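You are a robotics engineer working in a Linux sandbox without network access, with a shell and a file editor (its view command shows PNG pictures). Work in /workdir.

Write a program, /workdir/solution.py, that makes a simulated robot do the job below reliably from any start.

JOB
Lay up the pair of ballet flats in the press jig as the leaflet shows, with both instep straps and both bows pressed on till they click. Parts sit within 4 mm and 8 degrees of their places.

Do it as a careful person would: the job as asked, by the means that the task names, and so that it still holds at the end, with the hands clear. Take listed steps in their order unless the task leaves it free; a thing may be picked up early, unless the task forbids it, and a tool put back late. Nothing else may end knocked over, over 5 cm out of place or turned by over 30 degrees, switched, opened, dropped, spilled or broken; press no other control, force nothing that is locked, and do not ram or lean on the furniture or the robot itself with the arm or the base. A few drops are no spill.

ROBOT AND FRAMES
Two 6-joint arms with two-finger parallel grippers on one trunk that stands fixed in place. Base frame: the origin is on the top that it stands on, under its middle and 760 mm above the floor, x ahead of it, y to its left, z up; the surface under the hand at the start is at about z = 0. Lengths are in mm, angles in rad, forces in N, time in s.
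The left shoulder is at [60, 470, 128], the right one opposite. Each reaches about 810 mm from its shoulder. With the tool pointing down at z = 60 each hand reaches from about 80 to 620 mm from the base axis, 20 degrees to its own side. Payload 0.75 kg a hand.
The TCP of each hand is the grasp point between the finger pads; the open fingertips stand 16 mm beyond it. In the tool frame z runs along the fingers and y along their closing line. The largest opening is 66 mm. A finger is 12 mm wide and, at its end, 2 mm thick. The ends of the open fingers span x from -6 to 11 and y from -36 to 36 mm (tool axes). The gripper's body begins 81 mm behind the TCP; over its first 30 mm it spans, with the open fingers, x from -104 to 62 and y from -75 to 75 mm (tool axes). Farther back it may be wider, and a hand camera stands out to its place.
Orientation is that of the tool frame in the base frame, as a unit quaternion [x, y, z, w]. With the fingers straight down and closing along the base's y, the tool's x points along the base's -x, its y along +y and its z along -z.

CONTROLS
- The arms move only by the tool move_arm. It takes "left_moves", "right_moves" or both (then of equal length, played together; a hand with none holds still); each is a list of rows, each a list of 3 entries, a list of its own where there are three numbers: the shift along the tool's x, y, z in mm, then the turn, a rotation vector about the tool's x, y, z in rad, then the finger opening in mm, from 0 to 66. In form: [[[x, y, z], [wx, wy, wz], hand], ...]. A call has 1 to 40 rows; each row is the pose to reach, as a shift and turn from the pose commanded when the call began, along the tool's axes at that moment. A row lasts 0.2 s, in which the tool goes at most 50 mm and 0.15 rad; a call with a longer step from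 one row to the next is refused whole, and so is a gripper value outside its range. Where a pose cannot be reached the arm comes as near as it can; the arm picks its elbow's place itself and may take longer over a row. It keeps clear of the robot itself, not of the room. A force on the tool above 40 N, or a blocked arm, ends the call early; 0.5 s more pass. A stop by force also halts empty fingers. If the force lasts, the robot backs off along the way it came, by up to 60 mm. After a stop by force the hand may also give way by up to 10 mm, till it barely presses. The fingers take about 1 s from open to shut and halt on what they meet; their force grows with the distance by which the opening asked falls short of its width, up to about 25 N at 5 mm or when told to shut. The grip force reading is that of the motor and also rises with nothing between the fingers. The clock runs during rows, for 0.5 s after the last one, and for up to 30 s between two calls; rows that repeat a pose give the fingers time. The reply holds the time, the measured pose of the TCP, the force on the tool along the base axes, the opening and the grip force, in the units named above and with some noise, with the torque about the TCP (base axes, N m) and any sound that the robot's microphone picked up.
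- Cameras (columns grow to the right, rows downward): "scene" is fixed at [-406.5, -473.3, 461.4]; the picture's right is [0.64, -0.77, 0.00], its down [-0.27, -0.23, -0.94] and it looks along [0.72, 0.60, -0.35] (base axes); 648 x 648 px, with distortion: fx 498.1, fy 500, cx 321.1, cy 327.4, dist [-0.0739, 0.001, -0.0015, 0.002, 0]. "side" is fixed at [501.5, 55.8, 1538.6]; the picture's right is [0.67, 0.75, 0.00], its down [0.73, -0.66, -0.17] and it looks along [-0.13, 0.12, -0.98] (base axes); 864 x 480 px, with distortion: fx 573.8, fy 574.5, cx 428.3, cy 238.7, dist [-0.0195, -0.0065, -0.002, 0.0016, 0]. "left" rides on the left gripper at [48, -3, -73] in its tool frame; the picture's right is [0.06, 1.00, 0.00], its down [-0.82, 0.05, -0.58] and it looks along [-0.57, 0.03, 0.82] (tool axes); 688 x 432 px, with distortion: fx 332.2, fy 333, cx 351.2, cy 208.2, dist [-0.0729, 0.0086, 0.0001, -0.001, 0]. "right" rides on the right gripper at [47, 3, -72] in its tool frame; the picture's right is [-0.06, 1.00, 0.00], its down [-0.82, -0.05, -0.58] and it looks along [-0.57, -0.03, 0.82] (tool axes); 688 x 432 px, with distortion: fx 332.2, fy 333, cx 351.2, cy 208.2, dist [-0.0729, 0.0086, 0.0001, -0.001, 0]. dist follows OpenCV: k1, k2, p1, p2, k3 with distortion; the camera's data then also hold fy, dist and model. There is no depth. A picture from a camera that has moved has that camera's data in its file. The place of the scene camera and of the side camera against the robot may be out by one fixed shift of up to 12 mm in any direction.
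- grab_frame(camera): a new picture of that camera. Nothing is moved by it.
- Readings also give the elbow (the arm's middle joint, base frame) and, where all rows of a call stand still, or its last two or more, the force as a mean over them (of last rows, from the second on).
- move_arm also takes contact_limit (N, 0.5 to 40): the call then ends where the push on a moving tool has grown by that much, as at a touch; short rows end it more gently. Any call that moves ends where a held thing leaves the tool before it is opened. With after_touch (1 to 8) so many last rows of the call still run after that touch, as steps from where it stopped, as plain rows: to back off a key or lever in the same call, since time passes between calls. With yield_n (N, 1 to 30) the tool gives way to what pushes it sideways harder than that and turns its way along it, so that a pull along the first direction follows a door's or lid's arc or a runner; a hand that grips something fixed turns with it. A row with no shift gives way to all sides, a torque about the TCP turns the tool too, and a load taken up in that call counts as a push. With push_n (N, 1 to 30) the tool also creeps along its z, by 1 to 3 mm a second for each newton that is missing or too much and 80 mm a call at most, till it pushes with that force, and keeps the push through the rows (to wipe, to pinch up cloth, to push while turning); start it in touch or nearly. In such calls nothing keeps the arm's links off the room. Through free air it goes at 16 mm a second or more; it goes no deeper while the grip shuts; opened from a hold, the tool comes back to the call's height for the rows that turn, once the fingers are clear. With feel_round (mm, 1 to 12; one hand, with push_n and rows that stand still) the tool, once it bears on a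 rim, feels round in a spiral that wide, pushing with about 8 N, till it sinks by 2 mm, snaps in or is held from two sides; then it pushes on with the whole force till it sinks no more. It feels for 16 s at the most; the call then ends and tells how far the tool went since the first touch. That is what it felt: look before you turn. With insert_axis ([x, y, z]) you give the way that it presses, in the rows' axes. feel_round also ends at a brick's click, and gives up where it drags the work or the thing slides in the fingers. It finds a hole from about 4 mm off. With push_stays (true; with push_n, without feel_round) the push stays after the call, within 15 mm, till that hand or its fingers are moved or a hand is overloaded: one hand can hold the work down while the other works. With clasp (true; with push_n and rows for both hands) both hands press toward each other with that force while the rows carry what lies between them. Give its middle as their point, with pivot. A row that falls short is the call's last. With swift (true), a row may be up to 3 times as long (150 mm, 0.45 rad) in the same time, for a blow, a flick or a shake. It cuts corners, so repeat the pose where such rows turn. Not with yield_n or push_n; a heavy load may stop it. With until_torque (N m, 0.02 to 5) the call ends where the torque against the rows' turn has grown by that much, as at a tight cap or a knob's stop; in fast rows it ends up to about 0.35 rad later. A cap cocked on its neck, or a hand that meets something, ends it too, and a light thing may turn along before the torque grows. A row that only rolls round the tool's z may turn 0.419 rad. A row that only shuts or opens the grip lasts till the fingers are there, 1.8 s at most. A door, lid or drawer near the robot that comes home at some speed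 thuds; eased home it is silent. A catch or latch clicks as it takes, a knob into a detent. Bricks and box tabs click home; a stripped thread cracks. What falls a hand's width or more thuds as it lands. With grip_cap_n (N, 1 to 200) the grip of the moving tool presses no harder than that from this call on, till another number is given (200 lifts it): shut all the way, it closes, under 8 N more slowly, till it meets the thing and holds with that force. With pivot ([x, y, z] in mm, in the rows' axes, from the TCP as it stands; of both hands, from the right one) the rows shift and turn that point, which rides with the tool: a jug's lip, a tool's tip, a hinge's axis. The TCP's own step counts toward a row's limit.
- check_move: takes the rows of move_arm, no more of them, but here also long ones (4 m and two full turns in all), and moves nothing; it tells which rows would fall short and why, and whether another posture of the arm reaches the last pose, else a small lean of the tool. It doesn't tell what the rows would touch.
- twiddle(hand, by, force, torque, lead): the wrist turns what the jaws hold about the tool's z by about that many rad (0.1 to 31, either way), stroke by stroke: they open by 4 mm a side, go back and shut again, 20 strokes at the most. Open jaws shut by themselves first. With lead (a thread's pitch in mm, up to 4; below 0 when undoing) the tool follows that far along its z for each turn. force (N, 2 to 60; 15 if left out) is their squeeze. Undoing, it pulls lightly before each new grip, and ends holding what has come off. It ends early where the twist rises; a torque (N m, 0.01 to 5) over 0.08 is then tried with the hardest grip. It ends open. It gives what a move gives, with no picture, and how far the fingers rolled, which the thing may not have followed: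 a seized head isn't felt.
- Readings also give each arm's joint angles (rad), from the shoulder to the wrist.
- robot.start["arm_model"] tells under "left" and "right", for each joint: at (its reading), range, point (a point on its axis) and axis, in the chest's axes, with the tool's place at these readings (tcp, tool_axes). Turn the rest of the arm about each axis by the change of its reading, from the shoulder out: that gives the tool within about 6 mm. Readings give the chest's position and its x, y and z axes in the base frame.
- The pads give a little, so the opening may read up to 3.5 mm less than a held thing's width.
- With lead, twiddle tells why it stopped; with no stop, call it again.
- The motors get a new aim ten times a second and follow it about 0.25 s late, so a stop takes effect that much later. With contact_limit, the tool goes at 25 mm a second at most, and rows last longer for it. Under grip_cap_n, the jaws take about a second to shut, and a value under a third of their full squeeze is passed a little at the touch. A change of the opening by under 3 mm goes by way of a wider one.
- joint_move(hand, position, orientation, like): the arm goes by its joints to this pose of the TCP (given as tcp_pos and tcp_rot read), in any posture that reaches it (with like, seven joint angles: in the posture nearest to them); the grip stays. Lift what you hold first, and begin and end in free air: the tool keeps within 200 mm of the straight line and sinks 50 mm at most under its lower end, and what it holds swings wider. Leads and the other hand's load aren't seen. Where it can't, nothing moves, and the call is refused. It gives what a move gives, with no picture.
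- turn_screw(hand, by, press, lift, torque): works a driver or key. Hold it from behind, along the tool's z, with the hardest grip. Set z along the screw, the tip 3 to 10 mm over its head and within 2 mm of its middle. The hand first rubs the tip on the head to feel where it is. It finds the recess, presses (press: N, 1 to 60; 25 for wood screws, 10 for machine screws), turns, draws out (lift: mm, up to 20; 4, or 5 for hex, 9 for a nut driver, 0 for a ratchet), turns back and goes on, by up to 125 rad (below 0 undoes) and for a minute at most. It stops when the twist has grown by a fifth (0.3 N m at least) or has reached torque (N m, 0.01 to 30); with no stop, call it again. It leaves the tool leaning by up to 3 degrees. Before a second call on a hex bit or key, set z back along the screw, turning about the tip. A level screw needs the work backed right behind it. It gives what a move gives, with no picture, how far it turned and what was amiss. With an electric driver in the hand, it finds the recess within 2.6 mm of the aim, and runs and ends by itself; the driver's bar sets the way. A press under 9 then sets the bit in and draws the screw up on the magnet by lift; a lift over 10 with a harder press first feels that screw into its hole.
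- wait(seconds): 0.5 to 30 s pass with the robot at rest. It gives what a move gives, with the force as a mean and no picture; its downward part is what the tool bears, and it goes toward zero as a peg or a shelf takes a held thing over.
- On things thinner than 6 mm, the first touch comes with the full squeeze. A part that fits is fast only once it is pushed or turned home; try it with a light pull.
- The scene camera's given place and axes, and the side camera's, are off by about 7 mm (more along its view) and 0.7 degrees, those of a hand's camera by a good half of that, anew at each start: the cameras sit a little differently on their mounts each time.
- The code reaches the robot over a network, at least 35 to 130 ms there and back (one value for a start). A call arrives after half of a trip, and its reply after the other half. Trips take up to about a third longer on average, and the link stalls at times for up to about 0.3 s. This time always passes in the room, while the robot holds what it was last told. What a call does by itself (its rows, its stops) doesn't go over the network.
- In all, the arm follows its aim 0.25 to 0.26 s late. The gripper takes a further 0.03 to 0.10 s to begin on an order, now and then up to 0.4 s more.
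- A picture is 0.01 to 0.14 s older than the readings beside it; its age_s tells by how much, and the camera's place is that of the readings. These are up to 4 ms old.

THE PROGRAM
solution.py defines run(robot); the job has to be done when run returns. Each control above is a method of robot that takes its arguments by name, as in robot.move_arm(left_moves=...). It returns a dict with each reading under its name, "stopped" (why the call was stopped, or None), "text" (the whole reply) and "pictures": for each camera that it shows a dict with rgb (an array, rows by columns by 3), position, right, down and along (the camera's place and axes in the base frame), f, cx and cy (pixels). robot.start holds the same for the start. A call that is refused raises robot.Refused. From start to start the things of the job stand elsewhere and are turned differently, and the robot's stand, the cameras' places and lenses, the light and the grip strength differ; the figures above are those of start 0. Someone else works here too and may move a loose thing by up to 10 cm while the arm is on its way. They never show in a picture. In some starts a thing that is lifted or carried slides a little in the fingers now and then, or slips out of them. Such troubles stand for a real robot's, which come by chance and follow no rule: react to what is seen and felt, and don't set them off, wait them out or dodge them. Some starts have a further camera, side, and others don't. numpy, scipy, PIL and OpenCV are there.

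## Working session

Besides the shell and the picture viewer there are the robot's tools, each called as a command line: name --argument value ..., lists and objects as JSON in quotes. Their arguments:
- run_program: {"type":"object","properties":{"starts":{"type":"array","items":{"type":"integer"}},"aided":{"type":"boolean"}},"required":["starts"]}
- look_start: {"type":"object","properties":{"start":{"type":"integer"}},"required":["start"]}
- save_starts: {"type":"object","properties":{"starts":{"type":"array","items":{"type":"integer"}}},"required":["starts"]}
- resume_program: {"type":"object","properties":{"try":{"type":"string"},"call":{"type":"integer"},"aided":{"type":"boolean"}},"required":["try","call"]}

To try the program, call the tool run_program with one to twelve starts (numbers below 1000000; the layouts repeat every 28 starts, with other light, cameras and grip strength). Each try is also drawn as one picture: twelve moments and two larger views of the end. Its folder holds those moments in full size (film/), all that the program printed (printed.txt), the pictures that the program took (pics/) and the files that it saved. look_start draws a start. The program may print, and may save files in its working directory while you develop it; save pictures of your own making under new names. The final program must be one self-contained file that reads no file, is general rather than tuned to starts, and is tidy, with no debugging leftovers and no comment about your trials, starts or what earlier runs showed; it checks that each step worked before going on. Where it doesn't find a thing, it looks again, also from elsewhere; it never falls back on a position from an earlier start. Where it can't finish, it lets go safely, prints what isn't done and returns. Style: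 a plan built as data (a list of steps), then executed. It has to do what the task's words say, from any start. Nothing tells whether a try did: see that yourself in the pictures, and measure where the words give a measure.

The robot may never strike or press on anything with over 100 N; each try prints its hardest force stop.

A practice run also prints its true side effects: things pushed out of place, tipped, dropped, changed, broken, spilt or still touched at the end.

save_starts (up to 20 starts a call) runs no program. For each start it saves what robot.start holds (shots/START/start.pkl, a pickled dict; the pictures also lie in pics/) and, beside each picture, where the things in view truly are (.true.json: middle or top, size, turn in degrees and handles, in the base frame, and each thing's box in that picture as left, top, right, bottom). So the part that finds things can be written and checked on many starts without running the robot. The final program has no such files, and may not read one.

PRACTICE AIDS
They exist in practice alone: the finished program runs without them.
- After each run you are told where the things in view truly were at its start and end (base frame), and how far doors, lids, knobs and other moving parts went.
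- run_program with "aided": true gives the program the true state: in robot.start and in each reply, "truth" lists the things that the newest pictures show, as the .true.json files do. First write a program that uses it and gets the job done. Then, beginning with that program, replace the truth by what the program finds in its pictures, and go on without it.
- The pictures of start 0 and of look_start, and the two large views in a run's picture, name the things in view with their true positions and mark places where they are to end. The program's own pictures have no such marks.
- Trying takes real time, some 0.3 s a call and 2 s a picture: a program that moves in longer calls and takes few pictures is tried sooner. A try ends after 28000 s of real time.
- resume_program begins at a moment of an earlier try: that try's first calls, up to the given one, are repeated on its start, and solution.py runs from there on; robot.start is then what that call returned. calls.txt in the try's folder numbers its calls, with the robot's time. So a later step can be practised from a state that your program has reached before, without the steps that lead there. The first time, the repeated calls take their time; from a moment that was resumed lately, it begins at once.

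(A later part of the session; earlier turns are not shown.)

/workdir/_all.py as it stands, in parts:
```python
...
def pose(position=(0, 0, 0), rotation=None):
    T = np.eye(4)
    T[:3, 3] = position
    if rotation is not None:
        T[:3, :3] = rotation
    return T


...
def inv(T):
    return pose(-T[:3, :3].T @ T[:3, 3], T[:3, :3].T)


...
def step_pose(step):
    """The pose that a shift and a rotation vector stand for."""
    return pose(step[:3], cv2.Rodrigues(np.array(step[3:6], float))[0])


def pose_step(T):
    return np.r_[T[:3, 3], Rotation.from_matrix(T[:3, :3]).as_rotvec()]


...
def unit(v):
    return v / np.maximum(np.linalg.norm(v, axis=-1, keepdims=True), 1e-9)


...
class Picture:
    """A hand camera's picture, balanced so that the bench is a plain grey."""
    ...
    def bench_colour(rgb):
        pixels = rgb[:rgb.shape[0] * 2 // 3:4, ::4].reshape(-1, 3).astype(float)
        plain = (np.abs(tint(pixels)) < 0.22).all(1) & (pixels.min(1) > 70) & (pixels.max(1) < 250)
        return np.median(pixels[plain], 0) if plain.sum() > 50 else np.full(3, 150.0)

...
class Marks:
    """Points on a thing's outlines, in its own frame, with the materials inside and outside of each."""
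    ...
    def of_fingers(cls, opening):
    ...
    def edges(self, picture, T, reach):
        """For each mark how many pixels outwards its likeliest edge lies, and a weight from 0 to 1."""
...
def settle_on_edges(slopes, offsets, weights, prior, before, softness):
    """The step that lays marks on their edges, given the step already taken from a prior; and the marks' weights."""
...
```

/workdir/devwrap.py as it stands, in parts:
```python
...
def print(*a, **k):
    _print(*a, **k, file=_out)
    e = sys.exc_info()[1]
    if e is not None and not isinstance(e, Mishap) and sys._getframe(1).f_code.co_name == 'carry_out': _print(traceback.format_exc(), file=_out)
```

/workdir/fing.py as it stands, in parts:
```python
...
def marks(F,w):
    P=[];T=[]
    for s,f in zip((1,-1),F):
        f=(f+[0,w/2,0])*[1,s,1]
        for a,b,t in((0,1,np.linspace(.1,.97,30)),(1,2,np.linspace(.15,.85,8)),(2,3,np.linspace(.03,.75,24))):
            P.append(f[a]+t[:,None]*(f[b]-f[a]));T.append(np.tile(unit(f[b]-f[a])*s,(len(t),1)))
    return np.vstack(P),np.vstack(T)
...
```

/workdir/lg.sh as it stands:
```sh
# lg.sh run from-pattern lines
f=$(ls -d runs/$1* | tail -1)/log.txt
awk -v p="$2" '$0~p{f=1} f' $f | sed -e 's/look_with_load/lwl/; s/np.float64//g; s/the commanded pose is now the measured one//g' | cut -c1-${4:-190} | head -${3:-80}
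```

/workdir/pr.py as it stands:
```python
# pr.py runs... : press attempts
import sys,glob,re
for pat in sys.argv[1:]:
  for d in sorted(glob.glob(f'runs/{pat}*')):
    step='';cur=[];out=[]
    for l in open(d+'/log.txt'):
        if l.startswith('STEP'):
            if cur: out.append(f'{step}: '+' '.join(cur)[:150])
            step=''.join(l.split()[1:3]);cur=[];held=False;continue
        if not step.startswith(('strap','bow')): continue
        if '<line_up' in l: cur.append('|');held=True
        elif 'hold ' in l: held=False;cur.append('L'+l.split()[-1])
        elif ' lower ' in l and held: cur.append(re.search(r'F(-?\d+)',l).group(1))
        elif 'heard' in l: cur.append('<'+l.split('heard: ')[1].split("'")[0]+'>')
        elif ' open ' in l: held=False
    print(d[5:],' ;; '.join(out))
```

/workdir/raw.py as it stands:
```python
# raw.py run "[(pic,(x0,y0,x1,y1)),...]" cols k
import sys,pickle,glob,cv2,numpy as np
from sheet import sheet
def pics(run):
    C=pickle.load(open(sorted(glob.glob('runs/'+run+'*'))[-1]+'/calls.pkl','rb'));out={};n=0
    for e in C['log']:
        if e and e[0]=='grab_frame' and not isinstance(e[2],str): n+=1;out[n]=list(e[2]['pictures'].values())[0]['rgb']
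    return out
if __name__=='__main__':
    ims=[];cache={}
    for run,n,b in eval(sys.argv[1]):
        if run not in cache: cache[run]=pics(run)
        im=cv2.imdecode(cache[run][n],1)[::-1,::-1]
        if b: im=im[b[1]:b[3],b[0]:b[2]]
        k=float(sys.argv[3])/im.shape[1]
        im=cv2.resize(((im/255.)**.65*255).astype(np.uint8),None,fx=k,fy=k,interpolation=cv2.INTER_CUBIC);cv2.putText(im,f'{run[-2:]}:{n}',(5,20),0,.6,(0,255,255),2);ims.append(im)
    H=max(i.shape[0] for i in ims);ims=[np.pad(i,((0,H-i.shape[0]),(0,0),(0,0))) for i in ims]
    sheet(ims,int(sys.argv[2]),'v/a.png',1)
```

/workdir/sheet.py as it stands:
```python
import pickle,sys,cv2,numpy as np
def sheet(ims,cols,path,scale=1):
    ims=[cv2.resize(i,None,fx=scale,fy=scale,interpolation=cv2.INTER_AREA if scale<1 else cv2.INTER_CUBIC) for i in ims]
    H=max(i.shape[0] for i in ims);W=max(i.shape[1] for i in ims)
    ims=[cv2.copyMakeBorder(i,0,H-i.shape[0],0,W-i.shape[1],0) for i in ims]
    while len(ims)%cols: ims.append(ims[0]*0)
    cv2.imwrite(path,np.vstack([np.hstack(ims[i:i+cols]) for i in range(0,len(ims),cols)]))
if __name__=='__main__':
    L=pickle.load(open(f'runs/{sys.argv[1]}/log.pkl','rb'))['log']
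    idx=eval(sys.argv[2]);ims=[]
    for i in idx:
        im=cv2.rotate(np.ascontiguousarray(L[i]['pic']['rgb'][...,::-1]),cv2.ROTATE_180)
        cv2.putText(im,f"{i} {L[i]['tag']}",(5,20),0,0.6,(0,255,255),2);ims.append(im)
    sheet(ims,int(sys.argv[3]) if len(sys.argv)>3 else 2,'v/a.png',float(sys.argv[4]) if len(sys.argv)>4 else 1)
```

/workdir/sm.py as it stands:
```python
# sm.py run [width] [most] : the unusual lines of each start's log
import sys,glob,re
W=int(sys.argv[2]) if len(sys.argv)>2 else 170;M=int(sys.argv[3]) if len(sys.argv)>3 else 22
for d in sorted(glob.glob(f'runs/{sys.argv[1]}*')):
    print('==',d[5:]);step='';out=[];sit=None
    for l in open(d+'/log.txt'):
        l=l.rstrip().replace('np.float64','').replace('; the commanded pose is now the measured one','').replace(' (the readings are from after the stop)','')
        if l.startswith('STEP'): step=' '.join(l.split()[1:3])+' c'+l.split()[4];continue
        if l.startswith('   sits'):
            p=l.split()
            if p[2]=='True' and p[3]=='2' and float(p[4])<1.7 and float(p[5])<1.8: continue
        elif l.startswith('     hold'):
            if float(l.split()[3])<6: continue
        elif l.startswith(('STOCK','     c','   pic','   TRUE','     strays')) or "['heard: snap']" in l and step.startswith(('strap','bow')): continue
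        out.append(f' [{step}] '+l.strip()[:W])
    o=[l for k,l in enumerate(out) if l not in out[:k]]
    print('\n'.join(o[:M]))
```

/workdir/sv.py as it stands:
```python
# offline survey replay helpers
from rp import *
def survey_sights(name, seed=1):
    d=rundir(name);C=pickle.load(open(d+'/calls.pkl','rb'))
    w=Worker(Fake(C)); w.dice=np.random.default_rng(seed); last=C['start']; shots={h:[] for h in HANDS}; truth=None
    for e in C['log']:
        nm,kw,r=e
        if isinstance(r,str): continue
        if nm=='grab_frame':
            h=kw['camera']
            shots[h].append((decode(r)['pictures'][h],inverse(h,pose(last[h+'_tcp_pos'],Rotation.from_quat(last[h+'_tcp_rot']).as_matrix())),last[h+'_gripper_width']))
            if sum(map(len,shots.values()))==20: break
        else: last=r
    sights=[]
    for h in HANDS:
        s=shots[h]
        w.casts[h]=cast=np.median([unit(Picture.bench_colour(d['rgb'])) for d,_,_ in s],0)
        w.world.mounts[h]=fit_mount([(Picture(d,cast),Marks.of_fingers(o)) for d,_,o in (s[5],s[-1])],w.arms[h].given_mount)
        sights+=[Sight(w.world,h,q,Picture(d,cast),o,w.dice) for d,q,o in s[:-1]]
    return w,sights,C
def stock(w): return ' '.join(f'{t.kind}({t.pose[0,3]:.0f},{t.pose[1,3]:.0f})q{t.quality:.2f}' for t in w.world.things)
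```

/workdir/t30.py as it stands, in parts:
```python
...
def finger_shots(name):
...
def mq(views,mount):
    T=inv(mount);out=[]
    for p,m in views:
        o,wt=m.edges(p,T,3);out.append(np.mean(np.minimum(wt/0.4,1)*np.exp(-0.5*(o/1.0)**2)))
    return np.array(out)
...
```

```bash
cd /workdir && cat > t31.py <<'EOF'
from t30 import *
def fit_mount2(views, mount, shift, reaches):
    prior = np.diag(np.repeat([5.0, 0.012], 3) ** -2.0) * 0.2
    T = inv(mount) @ pose(shift)
    for reach in reaches:
        parts = [(marks.slopes(picture, T), *marks.edges(picture, T, reach)) for picture, marks in views]
        slopes, offsets, weights = (np.concatenate(part) for part in zip(*parts))
        step, robust = settle_on_edges(slopes, offsets, weights, prior, pose_step(mount @ T), reach)
        T = T @ step_pose(step)
    return robust.mean(), inv(T)
F=finger_shots('runs/027_start94');s,g=F['left']
cast=np.median([unit(Picture.bench_colour(x['rgb'])) for x,_ in s],0)
v=[(Picture(x,cast),Marks.of_fingers(o_)) for x,o_ in (s[5],s[-1])]
for sh in itertools.product((-6,0,6),repeat=3):
    t=time.time();q,m=fit_mount2(v,g,sh,(24,12,6,3,3));st=pose_step(inv(g)@m)
    print(sh,st[:3].round(1),(st[3:]*1000).round(),'%.2f'%q,mq(v,m),'%.2f'%(time.time()-t))
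EOF
python3 t31.py
```

```text
(-6, -6, -6) [ -1.5 -19.7  24.8] [-63.  75. -14.] 0.19 [0.26 0.17] 0.02
(-6, -6, 0) [ 10.5 -11.9  21.5] [ -7. -51.  36.] 0.26 [0.35 0.18] 0.02
(-6, -6, 6) [5.  0.7 5.8] [-28.   2.  11.] 0.42 [0.56 0.49] 0.02
(-6, 0, -6) [-13.1 -13.5   8. ] [-61. 134. -50.] 0.25 [0.33 0.21] 0.02
(-6, 0, 0) [ 14.4 -10.1   3.7] [ -82. -107.  103.] 0.27 [0.43 0.19] 0.02
(-6, 0, 6) [ -1.1 -21.2   0.8] [-225.   45.   87.] 0.27 [0.55 0.04] 0.02
(-6, 6, -6) [  5.7  -6.3 -19.8] [-77. -67.  76.] 0.27 [0.38 0.22] 0.02
(-6, 6, 0) [  8.4  -2.3 -22.8] [-47. -94.  79.] 0.29 [0.39 0.24] 0.02
(-6, 6, 6) [ 10.5   4.9 -27.7] [   8. -119.   66.] 0.20 [0.33 0.17] 0.02
(0, -6, -6) [ 4.8 -1.6  9.9] [-10.   5.   2.] 0.32 [0.5 0.2] 0.02
(0, -6, 0) [4.4 2.7 5.6] [-9.  9. -1.] 0.86 [0.98 0.89] 0.02
(0, -6, 6) [4.4 2.7 5.6] [-9.  9. -1.] 0.86 [0.98 0.89] 0.02
(0, 0, -6) [-11.4  -3.5  -4.8] [-94. 119. -22.] 0.32 [0.47 0.23] 0.02
(0, 0, 0) [-11.3  -3.6  -4.7] [-95. 119. -21.] 0.32 [0.47 0.23] 0.02
(0, 0, 6) [ -6.2   2.9 -10.8] [-48.  59. -22.] 0.26 [0.36 0.26] 0.02
(0, 6, -6) [  7.6 -18.5  14.1] [-155.  -82.   54.] 0.17 [0.29 0.1 ] 0.02
(0, 6, 0) [15.2 -7.5 11.2] [ -52. -157.  117.] 0.29 [0.4  0.23] 0.02
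(0, 6, 6) [ -1.4  11.  -16.6] [ 17.   7. -15.] 0.27 [0.47 0.2 ] 0.02
(6, -6, -6) [4.3 2.7 5.6] [-9.  9. -1.] 0.86 [0.98 0.89] 0.02
(6, -6, 0) [4.3 2.7 5.6] [-9.  9. -1.] 0.86 [0.98 0.89] 0.02
(6, -6, 6) [4.4 2.7 5.6] [-9.  9. -1.] 0.86 [0.98 0.89] 0.02
(6, 0, -6) [4.4 2.7 5.6] [-9.  9. -1.] 0.86 [0.98 0.89] 0.02
(6, 0, 0) [4.4 2.7 5.6] [-9.  9. -1.] 0.86 [0.98 0.89] 0.02
(6, 0, 6) [ -5.5  10.5 -15.3] [  2.  49. -30.] 0.37 [0.53 0.26] 0.02
(6, 6, -6) [-5.5  3.4  0.1] [  1.  22. -16.] 0.19 [0.4  0.05] 0.02
(6, 6, 0) [-10.    5.9  -0.8] [  9.  61. -40.] 0.20 [0.44 0.04] 0.02
(6, 6, 6) [-9.9  5.9 -0.8] [  9.  60. -40.] 0.20 [0.44 0.04] 0.02
```

```bash
cd /workdir && ./lg.sh 027_start86 "STEP bow 1" 75 150 | grep -v "approach off"
```

```text
STEP bow 1 call 1236 real 1505 cpu 177
     hold left cost 4.5 [0.0, 0.0, 1.5, 6.0, 0.0, 36.3, 12.0] lean 16
   pic230 c1240 pick<pick bow:0.83/131/1/1
   pic231 c1244 pick<pick bow:0.88/167/1/1
     c1245 open 48 -> 47.8 moved [-0.2 -0.  -0.3] F3
     c1246 l lower  tip [468.5 316.1   4.7] off [-0.1 -1.5  1.3] dq [  0  -3   0  12  -1 -12] F3 w47.8
     c1247 l lower  tip [468.3 316.9   2.5] off [-0.3 -0.7  0.4] dq [ 1 -1  1  5 -1 -4] F3 w47.8
     c1248 open 0 -> 36.5 moved [ 0.3  0.8 -0.5] F4
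     c1250 l rise   tip [468.7 318.3  43. ] off [0.1 0.5 1. ] dq [ 0 -2 -1 -3  3  4] F-6 w36.5
   DROP bow lift [429. 334.  44.]
lay left bow: dropped on purpose
   LOST bow [434. 332.  59.]
     c1256 l rise   tip [426.9 335.1  78.4] off [ 0.4  0.4 -0.2] dq [-1  4 -4  0  5  0] F-5 w0.1
     c1257 open 66 -> 66.1 moved [ 0.5 -0.2  1.8] F-2
     strays 1 bow+1 top() [417.  352.3   5.1] yaw 21 lean 6 q0.90; bow+1 top(0, 90) [417.3 352.2   4.3] yaw 18 lean 17 q0.76;
   pic232 c1260 search<search upper:0.64/88/2/2 tray:0.98/76/1/1
   pic233 c1263 look_closely<looks_round tray:1.00/69/0/0
   pic234 c1266 look_closely<looks_round tray:1.00/71/1/1
     strays 3 bow+1 top() [416.9 352.2   5.7] yaw 21 lean 1 q0.84; bow+1 top() [416.5 352.3   5.8] yaw 21 lean 1 q0.84; bow+1 top() [415.3 352.1   5.6
   pic235 c1269 look_closely<looks_round tray:0.82/141/1/1
   SEARCH bow 4 views cpu 3: bow+1 top() [416.8 352.2   5.1] yaw 21 lean 0 q0.83 TRUE [414.0, 356.0, 5.0] 22.0 tilt 180
     hold left cost 0.0 [0.0, 0.0, 1.5, 6.0, 0.0, 36.3, 12.0] lean 0
   pic236 c1272 pick<pick tray:0.99/67/1/1 bow:0.84/120/1/1
   pic237 c1276 pick<pick bow:0.81/164/1/1
     c1277 open 48 -> 47.9 moved [ 0.1 -1.  -0.2] F2
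     c1278 l lower  tip [417.2 351.9   3.4] off [ 0.4 -0.4  0.7] dq [ 1  0 -3  0  2  5] F3 w47.9
     c1279 l lower  tip [416.5 351.8   2. ] off [-0.2 -0.5  0.1] dq [ 1  0 -1  1  2  0] F3 w47.9
     c1280 open 0 -> 36.8 moved [-0.  -0.  -0.2] F4
     c1282 l rise   tip [416.5 350.8  41.9] off [ 0.1 -1.   0.1] dq [ 1  4 -5  4  6 -8] F-5 w36.8
   pic238 c1286 lwl<bring_near upper:0.86/101/2/2 upper:0.69/185/5/5 strap:0.67/74/1/1 strap:0.70/75/2/2 bow*:0.75/140/3/3
   pic239 c1290 lwl<line_up upper:0.86/129/4/4 upper:0.79/188/10/10 bow*:0.74/137/2/2
     c1294 l lower  tip [369.6  45.   63.1] off [ 0.3 -1.1  3.4] dq [-1 -2 -8  3  5  3] F12 w36.8
     c1295 l lower  tip [370.2  44.2  63.1] off [ 0.9 -1.8  5.4] dq [  0  -4 -10   3   4   3] F13 w36.8
     c1296 l lower  tip [370.5  43.6  63.3] off [ 1.1 -2.3  7.6] dq [  0  -9 -11   2   3   6] F14 w36.8
     c1297 l lower  tip [370.6  43.4  63.3] off [ 1.2 -2.6  9.6] dq [  0 -13 -10   3   2  -3] F15 w36.8
     c1298 l lower  tip [370.7  43.   63.3] off [ 1.3 -2.9 11.6] dq [  0 -15 -14   4   6  -3] F16 w36.8
     c1299 l lower  tip [371.4  42.3  63. ] off [ 2.  -3.6 13.3] dq [ -1 -16 -18   5   7  -4] F16 w36.8
     c1300 l lower  tip [372.2  42.   62. ] off [ 2.7 -3.8 14.3] dq [  0 -18 -16   1   3  -3] F17 w36.8
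     c1301 l lower  tip [373.   41.9  61.7] off [ 3.4 -3.9 16. ] dq [  1 -21 -18  -4   3  -1] F18 w36.8
     c1303 l lower  tip [371.1  46.6  62.6] off [1.7 0.4 0.9] dq [-2 -2  1 -4 -4 -5] F0 w36.8
     c1306 l rise   tip [370.4  46.8  88.4] off [-0.2  0.2  0.6] dq [ 0 -1 -1  1  3 -3] F-3 w36.8
   pic240 c1310 lwl<line_up upper:0.88/126/4/4 upper:0.82/188/8/8 bow*:0.76/130/7/19
     c1317 l lower  tip [369.6  44.7  62.1] off [-0.4 -1.4  3.7] dq [ 1 -6 -1  2 -1  3] F11 w36.8
     c1318 l lower  tip [370.6  43.8  62.1] off [ 0.6 -2.3  5.7] dq [ 1 -6 -8  2  1  1] F12 w36.8
     c1319 l lower  tip [371.2  43.   61.9] off [ 1.2 -3.   7.6] dq [  0  -8 -12   3   2   0] F14 w36.8
     c1320 l lower  tip [371.8  42.5  61.8] off [ 1.7 -3.3  9.4] dq [  0 -13  -9   3  -3   2] F14 w36.8
     c1321 l lower  tip [372.5  42.3  61.9] off [ 2.3 -3.5 11.5] dq [  0 -16 -11   1  -3   2] F17 w36.8
     c1323 l lower  tip [371.1  45.2  62.5] off [ 1.1 -0.9  2.1] dq [-2 -3 -1  2 -4  0] F0 w36.8
     c1326 l rise   tip [370.6  45.8  88.4] off [-0.3  0.1  0.9] dq [ 0 -5  6  0 -5  0] F-3 w36.8
   pic241 c1330 lwl<line_up upper:0.87/116/1/1 upper:0.79/176/3/3 bow*:0.76/142/4/4
     c1337 l lower  tip [371.6  45.2  62.5] off [ 0.2 -1.   4.2] dq [  0  -2 -12   2  11  -3] F9 w36.8
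     c1338 l lower  tip [372.3  43.9  62.1] off [ 0.9 -2.2  5.9] dq [  0  -2 -16   4  10  -4] F12 w36.8
     c1339 l lower  tip [373.   43.2  62.2] off [ 1.4 -2.9  7.9] dq [  2  -6 -17  -2   8  -2] F12 w36.8
     c1340 l lower  tip [373.4  43.1  62.1] off [ 1.8 -3.   9.8] dq [  2  -7 -20  -3  12  -4] F14 w36.8
     c1341 l lower  tip [374.4  42.5  61.2] off [ 2.7 -3.6 10.9] dq [  2  -7 -23  -6  11  -2] F10 w36.8
     c1342 l lower  tip [375.3  42.8  58.5] off [ 3.6 -3.1 10.3] dq [  0 -12 -13  -6  -2  -1] F15 w36.8
     c1343 l lower  tip [375.6  42.6  58.5] off [ 3.9 -3.3 12.3] dq [  0 -14 -15  -7   0  -1] F16 w36.8
     c1344 l lower  tip [375.9  41.9  58.1] off [ 4.1 -3.9 13.8] dq [  0 -17 -16  -6  -1  -1] F18 w36.8
     c1346 l lower  tip [374.7  47.1  60.9] off [3.2 0.8 0.6] dq [-3  4 -8 -7  4  1] F-1 w36.8
     c1349 l rise   tip [374.9  46.7  87. ] off [ 0.2 -0.   1. ] dq [ 0 -1 -2 -2  2  2] F-3 w36.8
   pic242 c1353 lwl<line_up upper:0.87/128/1/221 upper:0.79/182/2/2 bow*:0.83/146/3/3
     c1357 l lower  tip [369.2  48.1  62.1] off [ 0.1 -0.8  4.5] dq [-1 -5 -6  4  6  1] F10 w36.8
     c1358 l lower  tip [370.5  46.8  61.9] off [ 1.2 -2.   6.3] dq [  1 -11  -2  -2  -6   1] F11 w36.8
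```

```bash
cd /workdir && python3 raw.py "[('027_start86',n,None) for n in (230,231,233,235,236,237)]" 3 640
```

```text
(no output)
```

View /workdir/v/a.png

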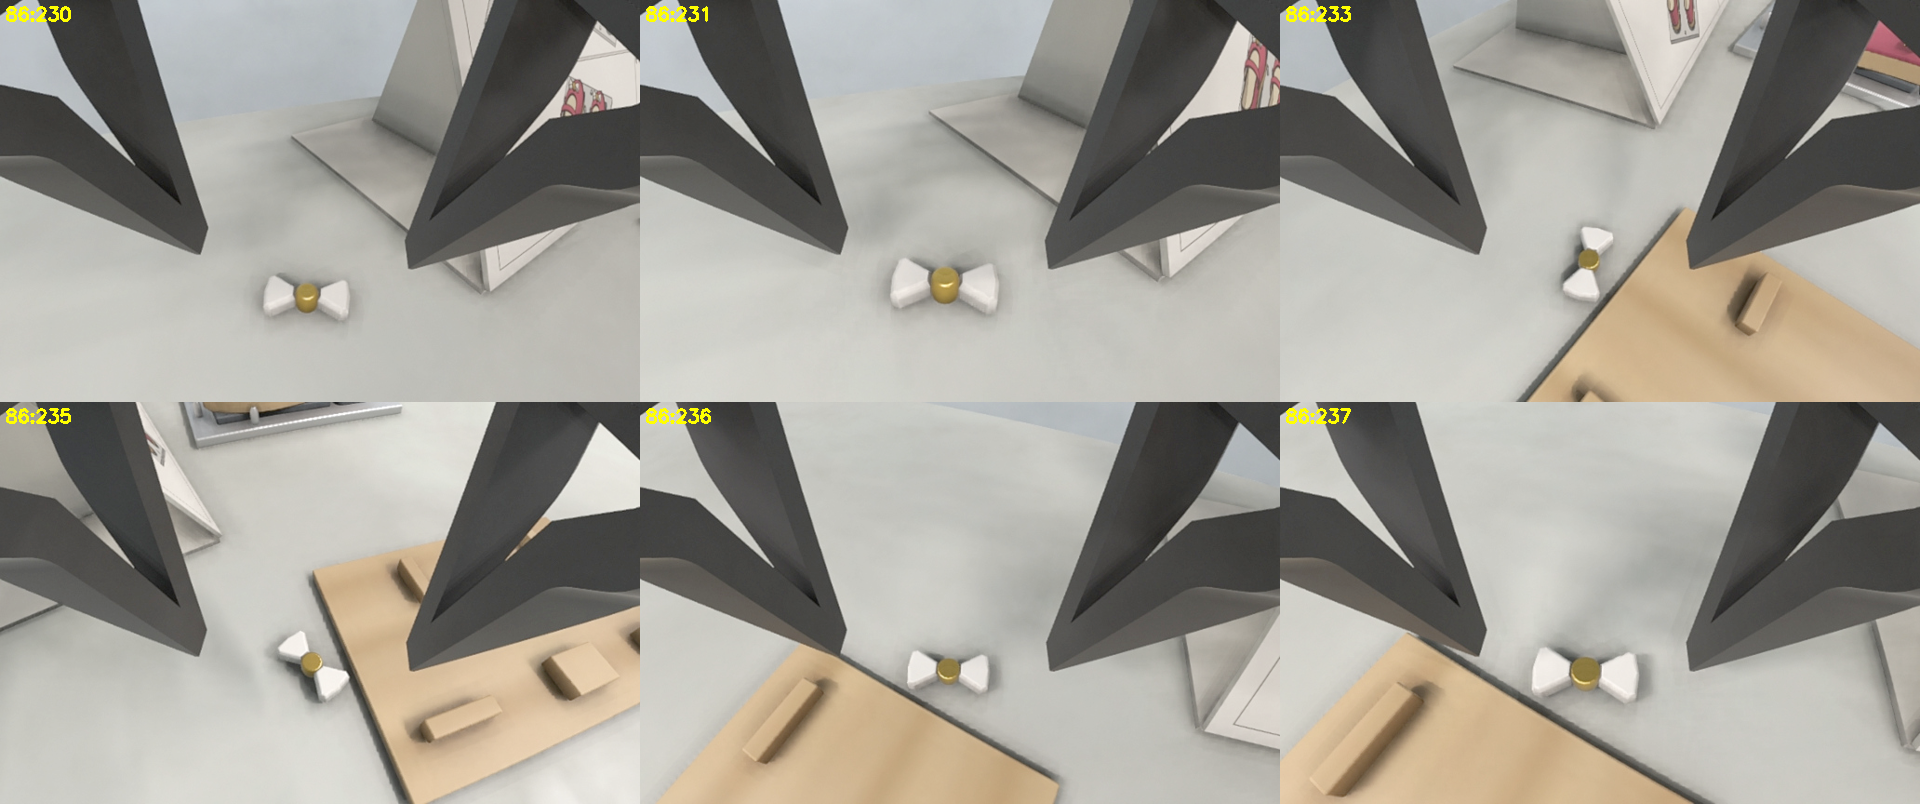

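```bash
cd /workdir && python3 pr.py 024 025 027 | sed -e 's/L[0-9]* //g; s/-\?[0-9]\+ //g; s/<snap>/S/g' | cut -c1-200; for s in 87 89 90 91 93 95 96 97; do python3 sm.py 027_start$s 150 24 | grep -v "dropped on purpose\|LOST\|thud"; done
```

```text
024_startstrap1: | S ;; strap-1: | S ;; bow1: | S ;; bow-1: | S -0
024_startstrap1: | S ;; strap-1: | S ;; bow1: | S ;; bow-1: | S 7
024_startstrap1: | S ;; strap-1: | S ;; bow1: | S ;; bow-1: | S 7
024_startstrap1: | S ;; strap-1: | S ;; bow1: | S ;; bow-1: | S 6
024_startstrap1: | S ;; strap-1: | S ;; bow1: | S ;; bow-1: | S 10
024_startstrap1: | S ;; strap-1: | S ;; bow1: | S ;; bow-1: | S 6
024_startstrap1: | S ;; strap-1: | S ;; bow1: | S ;; bow-1: | S 14
024_startstrap1: | S ;; strap-1: | S ;; bow1: | S ;; bow-1: | S 5
024_startstrap1: | S ;; strap-1: | S ;; bow1: | S ;; bow-1: | S 4
024_startstrap1: | S ;; strap-1: | S ;; bow1: | S ;; bow-1: | S 8
025_startstrap1: | S ;; strap-1: | | S ;; bow1: | S ;; bow-1: | | S 10
025_startstrap1: | | S ;; strap-1: | S ;; bow1: | S ;; bow-1: | S 1
025_start
025_start
025_startstrap1: | S <pop> | S ;; strap-1: | S ;; bow1: | S ;; bow-1: | S 9
025_start
025_start
025_start
025_startstrap1: | S ;; strap-1: | | S ;; bow1: | S ;; bow-1: | S 4
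025_start
027_startstrap1: | S ;; strap-1: | S ;; bow1: | | | | | | ;; bow1: | | | | | | ;; strap1: S ;; bow1: | | | | | | 12
027_startstrap1: | S ;; strap-1: | | S ;; bow1: | ;; bow1: | S ;; bow-1: | | S 7
027_startstrap1: | S ;; strap-1: | | S ;; bow1: | S ;; bow-1: | | S 8
027_startstrap1: | S ;; strap-1: | S ;; bow1: | S ;; bow-1: | S 7
027_startstrap1: | S ;; strap-1: | S ;; bow1: | S ;; bow-1: | S 8
027_startstrap1: | S ;; strap-1: | S ;; bow1: | | S ;; bow-1: | S 10
027_start
027_startstrap1: | S ;; strap-1: | S ;; bow1: | S ;; bow-1: | S 5
027_startstrap1: | S ;; strap-1: | S ;; bow1: | S ;; bow-1: | | | | | | | | ;; bow-1: | | | S 8
027_startstrap1: | S ;; strap-1: | | S ;; bow1: | S ;; bow-1: | S 9
== 027_start87
 [heel -1 c109] RELAY heel+1 top() [ 118.3 -208.6    3.8] yaw 179 lean 0 q0.95
 [shank 1 c267] sits shank True 4 0.6 -0.5 TRUE [300.0, 251.0, 23.0] 0.0 tilt 0
 [shank -1 c306] RELAY shank+1 top() [ 229.8 -231.8   15.5] yaw -3 lean 0 q0.00
 [shank -1 c306] sits shank True 3 1.0 -0.4 TRUE [299.0, 148.0, 23.0] 0.0 tilt 0
 [cushion -1 c429] RELAY cushion+1 top() [ 304.3 -234.7   16.9] yaw 178 lean 0 q0.98
 [cushion -1 c429] DROP cushion way [310.  91.  88.]
 [cushion -1 c429] SEARCH cushion 4 views cpu 5: cushion+1 top() [307.9  72.9  11.7] yaw 102 lean 40 q0.93 TRUE [306.0, 77.0, 12.0] -77.0 tilt 40
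 [cushion -1 c429] hold left cost 9.8 [0.0, 0.0, 3.5, 2.5, 0.0, 33.6, 12.0] lean 41
 [cushion -1 c429] lay right cushion: the fingers shut to 0 mm on the cushion
 [cushion -1 c429] RELAY cushion+1 top() [307.6  72.7  11.9] yaw 102 lean 40 q0.93
 [cushion -1 c429] hold left cost 13.0 [0.0, 0.0, 3.3, 2.5, 0.0, 33.6, 12.0] lean 40
 [cushion -1 c429] lay right cushion: the cushion is not where it was
 [cushion -1 c429] SEARCH cushion 4 views cpu 4: cushion+1 top() [302.4  69.9   1.8] yaw -83 lean 2 q0.85 TRUE [301.0, 74.0, 2.0] -83.0 tilt 0
 [insole -1 c637] RELAY insole-1 top() [ 289.3 -155.1   16.6] yaw -3 lean 0 q0.98
 [insole -1 c637] DROP insole way [217. -10.  86.]
 [insole -1 c637] SEARCH insole 4 views cpu 10: insole-1 top() [236.7   8.   41.5] yaw 41 lean 11 q0.93 TRUE [236.0, 12.0, 41.0] 41.0 tilt 11
 [gel -1 c793] RELAY gel+1 top() [ 366.4 -237.3   17.8] yaw -3 lean 0 q0.96
 [strap -1 c992] RELAY strap+1 top() [ 390.2 -341.3   14.8] yaw 7 lean 0 q0.88
 [strap -1 c992] DROP strap lift [153.   2.  43.]
== 027_start89
 [heel -1 c110] REFUSED 123 joint_move it found no way there; nothing moved
 [heel -1 c110] DROP heel way [227. -33.  88.]
 [heel -1 c110] SEARCH heel 4 views cpu 13: heel+1 top() [251.9 -71.   10.1] yaw -1 lean 0 q0.73 TRUE [250.0, -71.0, 14.0] -1.0 tilt 0
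 [sole 1 c190] DROP sole lift [ 55. 651.  45.]
 [sole 1 c190] SEARCH sole 4 views cpu 6: sole+1 top() [ 54.9 679.3   6.6] yaw 86 lean 0 q0.92 TRUE [56.0, 680.0, 7.0] 85.0 tilt 0
 [shank -1 c344] RELAY shank+1 top() [ 251.  -268.    15.4] yaw 169 lean 0 q0.91
 [cushion -1 c464] RELAY cushion+1 top() [ 323.  -279.7   16.9] yaw -11 lean 0 q0.98
 [cushion -1 c464] lay right cushion: the cushion is not where it was
 [cushion -1 c464] SEARCH cushion 4 views cpu 3: cushion+1 top() [336.4  22.    2. ] yaw 1 lean 0 q0.86 TRUE [335.0, 20.0, 2.0] 0.0 tilt 0
 [cushion -1 c464] DROP cushion way [342.  50.  70.]
 [cushion -1 c464] SEARCH cushion 4 views cpu 4: cushion+1 top() [343.5  48.5   2. ] yaw -175 lean 0 q0.92 TRUE [342.0, 47.0, 2.0] 4.0 tilt 0
 [insole -1 c653] RELAY insole-1 top() [ 321.  -199.6   16.5] yaw -12 lean 0 q0.95
 [gel -1 c808] RELAY gel+1 top() [ 382.4 -294.9   17.8] yaw -12 lean 0 q0.97
 [upper 1 c878] DROP upper over [285. 250.  53.]
 [upper 1 c878] !! 933 joint_move ['stopped (left hand): the force on the tool passed its limit at 46 N']
 [upper 1 c878] !! 948 joint_move ['stopped (left hand): the force on the tool passed its limit at 47 N']
== 027_start90
 [shank -1 c264] sits shank True 3 1.2 0.2 TRUE [299.0, -52.0, 23.0] 0.0 tilt 0
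 [cushion -1 c336] DROP cushion lift [ 329. -433.   55.]
 [cushion -1 c336] SEARCH cushion 4 views cpu 3: cushion+1 top() [ 330.5 -432.6   16.8] yaw 8 lean 1 q0.90 TRUE [329.0, -432.0, 17.0] 8.0 tilt 0
 [cushion -1 c336] lay right cushion: the cushion slipped out of the fingers
 [cushion -1 c336] !! 384 joint_move ['stopped (right hand): the held thing left the tool']
 [cushion -1 c336] SEARCH cushion 4 views cpu 3: cushion+1 top() [332.5 -55.9  26.4] yaw -179 lean 0 q0.93 TRUE [332.0, -55.0, 27.0] 181.0 tilt 180
 [insole 1 c448] THEN check left sole; check right sole; check left shank; check right shank; check left cushion; check right cushion; lay left insole
 [upper 1 c665] sits upper True 3 1.5 0.9 TRUE [319.0, 52.0, 50.0] 0.0 tilt 0
 [check:upper -1 c862] sits upper True 3 3.2 2.6 TRUE [319.0, -51.0, 50.0] 0.0 tilt 0
 [check:upper 1 c871] sits upper True 3 1.9 0.8 TRUE [320.0, 52.0, 50.0] 0.0 tilt 0
 [withdraw: 0 c881] END call 882 real 1058 cpu 96
== 027_start91
 [sole -1 c180] lay right sole: the sole is not where it was
 [sole -1 c180] SEARCH sole 4 views cpu 10: sole-1 top() [ 351.2 -195.3    6.5] yaw 5 lean 0 q0.86 TRUE [362.0, -192.0, 7.0] 5.0 tilt 0
 [cushion 1 c330] lay left cushion: a move was stopped (stopped (left hand): the held thing left the tool)
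 [cushion 1 c330] SEARCH cushion 4 views cpu 3: cushion+1 top() [298.  117.5   1.9] yaw -179 lean 0 q0.91 TRUE [309.0, 118.0, 2.0] 1.0 tilt 0
 [cushion 1 c330] RELAY cushion+1 top() [298.  117.5   1.9] yaw -179 lean 0 q0.91
 [cushion 1 c330] !! 383 joint_move ['stopped (left hand): the held thing left the tool']
 [cushion 1 c330] SEARCH cushion 4 views cpu 4: cushion+1 top() [147.  264.5   2.1] yaw -1 lean 0 q0.96 TRUE [158.0, 265.0, 2.0] -1.0 tilt 0
 [cushion 1 c330] !! 411 joint_move ['stopped (left hand): the held thing left the tool']
 [cushion 1 c330] SEARCH cushion 4 views cpu 3: cushion+1 top() [147.9 267.3   2.1] yaw -0 lean 0 q0.96 TRUE [158.0, 268.0, 2.0] 0.0 tilt 0
 [cushion -1 c466] DROP cushion way [ 371. -380.   73.]
 [cushion -1 c466] SEARCH cushion 4 views cpu 4: cushion+1 top() [ 369.9 -379.7   19.9] yaw 8 lean 0 q0.91 TRUE [382.0, -378.0, 20.0] 8.0 tilt 0
 [gel 1 c648] DROP gel way [313. 325.  94.]
 [gel 1 c648] SEARCH gel 4 views cpu 5: gel+1 top() [289.3 330.6   2.8] yaw 124 lean 0 q0.91 TRUE [299.0, 330.0, 3.0] -56.0 tilt 180
== 027_start93
 [heel 1 c69] RELAY heel+1 top() [528.6 354.1   3.7] yaw -174 lean 0 q0.98
 [heel 1 c69] sits heel False 5 3.2 6.8 TRUE [248.0, 152.0, 17.0] 1.0 tilt 0
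 [heel 1 c69] lay left heel: the heel does not sit in its place
 [heel 1 c69] sits heel False 5 2.2 4.6 TRUE [248.0, 152.0, 17.0] 1.0 tilt 0
 [heel 1 c69] lay left heel: the fingers shut to 56 mm on the heel
 [sole 1 c223] sits sole False 5 2.0 7.3 TRUE [318.0, 151.0, 28.0] 0.0 tilt 2
 [sole 1 c223] lay left sole: the sole does not sit in its place
 [sole 1 c223] sits sole False 5 2.0 7.6 TRUE [318.0, 151.0, 28.0] 0.0 tilt 2
 [sole -1 c365] DROP sole over [297.  47.  35.]
 [sole -1 c365] SEARCH sole 4 views cpu 14: sole-1 top() [323.   47.6  24.9] yaw -0 lean 0 q0.89 TRUE [319.0, 48.0, 25.0] 0.0 tilt 0
 [shank 1 c421] sits shank False 5 1.2 1.4 TRUE [299.0, 151.0, 23.0] 180.0 tilt 0
 [shank 1 c421] lay left shank: the shank does not sit in its place
 [shank -1 c470] sits shank True 4 0.7 0.3 TRUE [300.0, 48.0, 23.0] 180.0 tilt 0
 [upper 1 c757] DROP upper lift [135. 125.  49.]
 [upper 1 c757] SEARCH upper 4 views cpu 11: upper+1 top() [141.2  90.8  22.6] yaw -79 lean 0 q0.71 TRUE [137.0, 88.0, 22.0] -79.0 tilt 0
 [upper -1 c832] sits upper True 2 1.7 0.5 TRUE [319.0, 47.0, 50.0] -1.0 tilt 0
 [strap -1 c905] DROP strap lift [ 111. -196.   42.]
 [strap -1 c905] SEARCH strap 4 views cpu 3: strap+1 top() [ 109.5 -194.6   14.9] yaw -69 lean 0 q0.86 TRUE [307.0, 153.0, 62.0] 1.0 tilt 0
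== 027_start95
 [shank 1 c241] DROP shank lift [386. 520.  53.]
 [shank 1 c241] SEARCH shank 4 views cpu 4: shank+1 top() [385.  520.7  15.3] yaw -176 lean 0 q0.96 TRUE [377.0, 528.0, 17.0] 4.0 tilt 0
 [cushion 1 c379] DROP cushion lift [313. 515.  53.]
 [cushion 1 c379] SEARCH cushion 4 views cpu 3: cushion+1 top() [313.6 514.9  13.4] yaw 6 lean 0 q0.93 TRUE [305.0, 522.0, 17.0] 6.0 tilt 0
 [upper 1 c648] DROP upper over [290. 145.  55.]
 [upper 1 c648] !! 700 joint_move ['stopped (left hand): the force on the tool passed its limit at 47 N']
 [upper 1 c648] !! 715 joint_move ['stopped (left hand): the force on the tool passed its limit at 52 N']
 [upper 1 c648] SEARCH upper 4 views cpu 9: upper+1 top() [268.7 302.1  22.5] yaw -0 lean 0 q0.78 TRUE [261.0, 310.0, 22.0] 0.0 tilt 0
 [strap 1 c809] DROP strap lift [537. 363.  45.]
 [strap 1 c809] SEARCH strap 4 views cpu 4: strap+1 top() [536.7 363.7  14.7] yaw -71 lean 0 q0.89 TRUE [528.0, 373.0, 15.0] 109.0 tilt 0
 [withdraw: 0 c994] END call 995 real 1181 cpu 104
== 027_start96
 [sole -1 c190] lay right sole: the sole does not show in the fingers
 [sole -1 c190] SEARCH sole 4 views cpu 9: sole-1 top() [  69.7 -239.1    6.7] yaw -0 lean 0 q0.88 TRUE [68.0, -242.0, 7.0] 0.0 tilt 0
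 [shank 1 c275] sits shank True 3 0.8 -0.2 TRUE [300.0, 52.0, 23.0] 0.0 tilt 0
 [shank -1 c311] sits shank True 3 0.7 0.4 TRUE [299.0, -53.0, 23.0] -1.0 tilt 0
 [gel 1 c498] DROP gel lift [228. 434.  56.]
 [gel 1 c498] SEARCH gel 4 views cpu 5: gel+1 top() [218.6 430.9  17.8] yaw -3 lean 0 q0.92 TRUE [216.0, 426.0, 18.0] -4.0 tilt 0
 [strap -1 c721] DROP strap over [315. -50.  63.]
 [strap -1 c721] !! 751 joint_move ['stopped (right hand): the held thing left the tool']
 [strap -1 c721] SEARCH strap 4 views cpu 6: strap+1 top() [314.5 -48.7  62.3] yaw 180 lean 0 q0.85 TRUE [306.0, 53.0, 62.0] 0.0 tilt 0
 [bow 1 c766] THEN check left upper; check right upper; check left strap; check right strap; lay left bow
 [bow -1 c811] DROP bow way [ 447. -193.   78.]
 [bow -1 c811] SEARCH bow 4 views cpu 5: bow+1 top() [ 435.6 -195.7    5.2] yaw 5 lean 0 q0.86 TRUE [370.0, 50.0, 64.0] 0.0 tilt 0
 [bow -1 c811] lay right bow: the bow does not click
 [bow -1 c811] SEARCH bow 4 views cpu 4: bow+1 top() [ 150.9 -260.     5.3] yaw -180 lean 0 q0.75 TRUE [370.0, 50.0, 64.0] 0.0 tilt 0
 [bow -1 c811] THEN check left upper; check right upper; check left strap; check right strap; check left bow; lay right bow
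 [check:upper -1 c1130] sits upper True 2 3.6 -0.0 TRUE [318.0, -53.0, 50.0] -1.0 tilt 0
== 027_start97
 [sole 1 c162] DROP sole lift [283. 349.  44.]
 [sole 1 c162] SEARCH sole 4 views cpu 11: sole+1 top() [302.3 344.3   6.4] yaw -5 lean 0 q0.86 TRUE [299.0, 348.0, 7.0] -5.0 tilt 0
 [shank 1 c282] DROP shank way [389. 368.  72.]
 [shank 1 c282] SEARCH shank 4 views cpu 3: shank+1 top() [386.2 368.9   0.5] yaw 175 lean 0 q0.96 TRUE [383.0, 374.0, 2.0] -4.0 tilt 0
 [shank 1 c282] sits shank True 3 1.4 0.5 TRUE [301.0, 152.0, 23.0] 179.0 tilt 0
 [cushion 1 c392] DROP cushion lift [293. 531.  54.]
 [cushion 1 c392] SEARCH cushion 4 views cpu 3: cushion+1 top() [291.1 531.2  13.5] yaw -2 lean 0 q0.94 TRUE [287.0, 535.0, 17.0] -1.0 tilt 0
 [cushion -1 c463] sits cushion True 2 1.7 1.2 TRUE [361.0, 49.0, 23.0] 181.0 tilt 0
 [upper 1 c658] DROP upper way [228. 135.  97.]
 [upper 1 c658] SEARCH upper 4 views cpu 16: upper+1 top() [256.3 123.3  47.2] yaw 0 lean 27 q0.73 TRUE [256.0, 126.0, 47.0] 5.0 tilt 28
 [upper 1 c658] RELAY upper+1 top() [256.3 123.3  47.2] yaw 0 lean 27 q0.73
 [upper 1 c658] THEN check left sole; check right sole; check left insole; check right insole; check left gel; check right gel; lay left upper
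 [check:sole -1 c742] sits sole True 2 2.2 0.3 TRUE [319.0, 48.0, 25.0] 0.0 tilt 0
 [check:insole -1 c754] sits insole True 2 0.5 1.9 TRUE [319.0, 48.0, 27.0] -1.0 tilt 0
 [upper -1 c810] DROP upper lift [253. -85.  49.]
```

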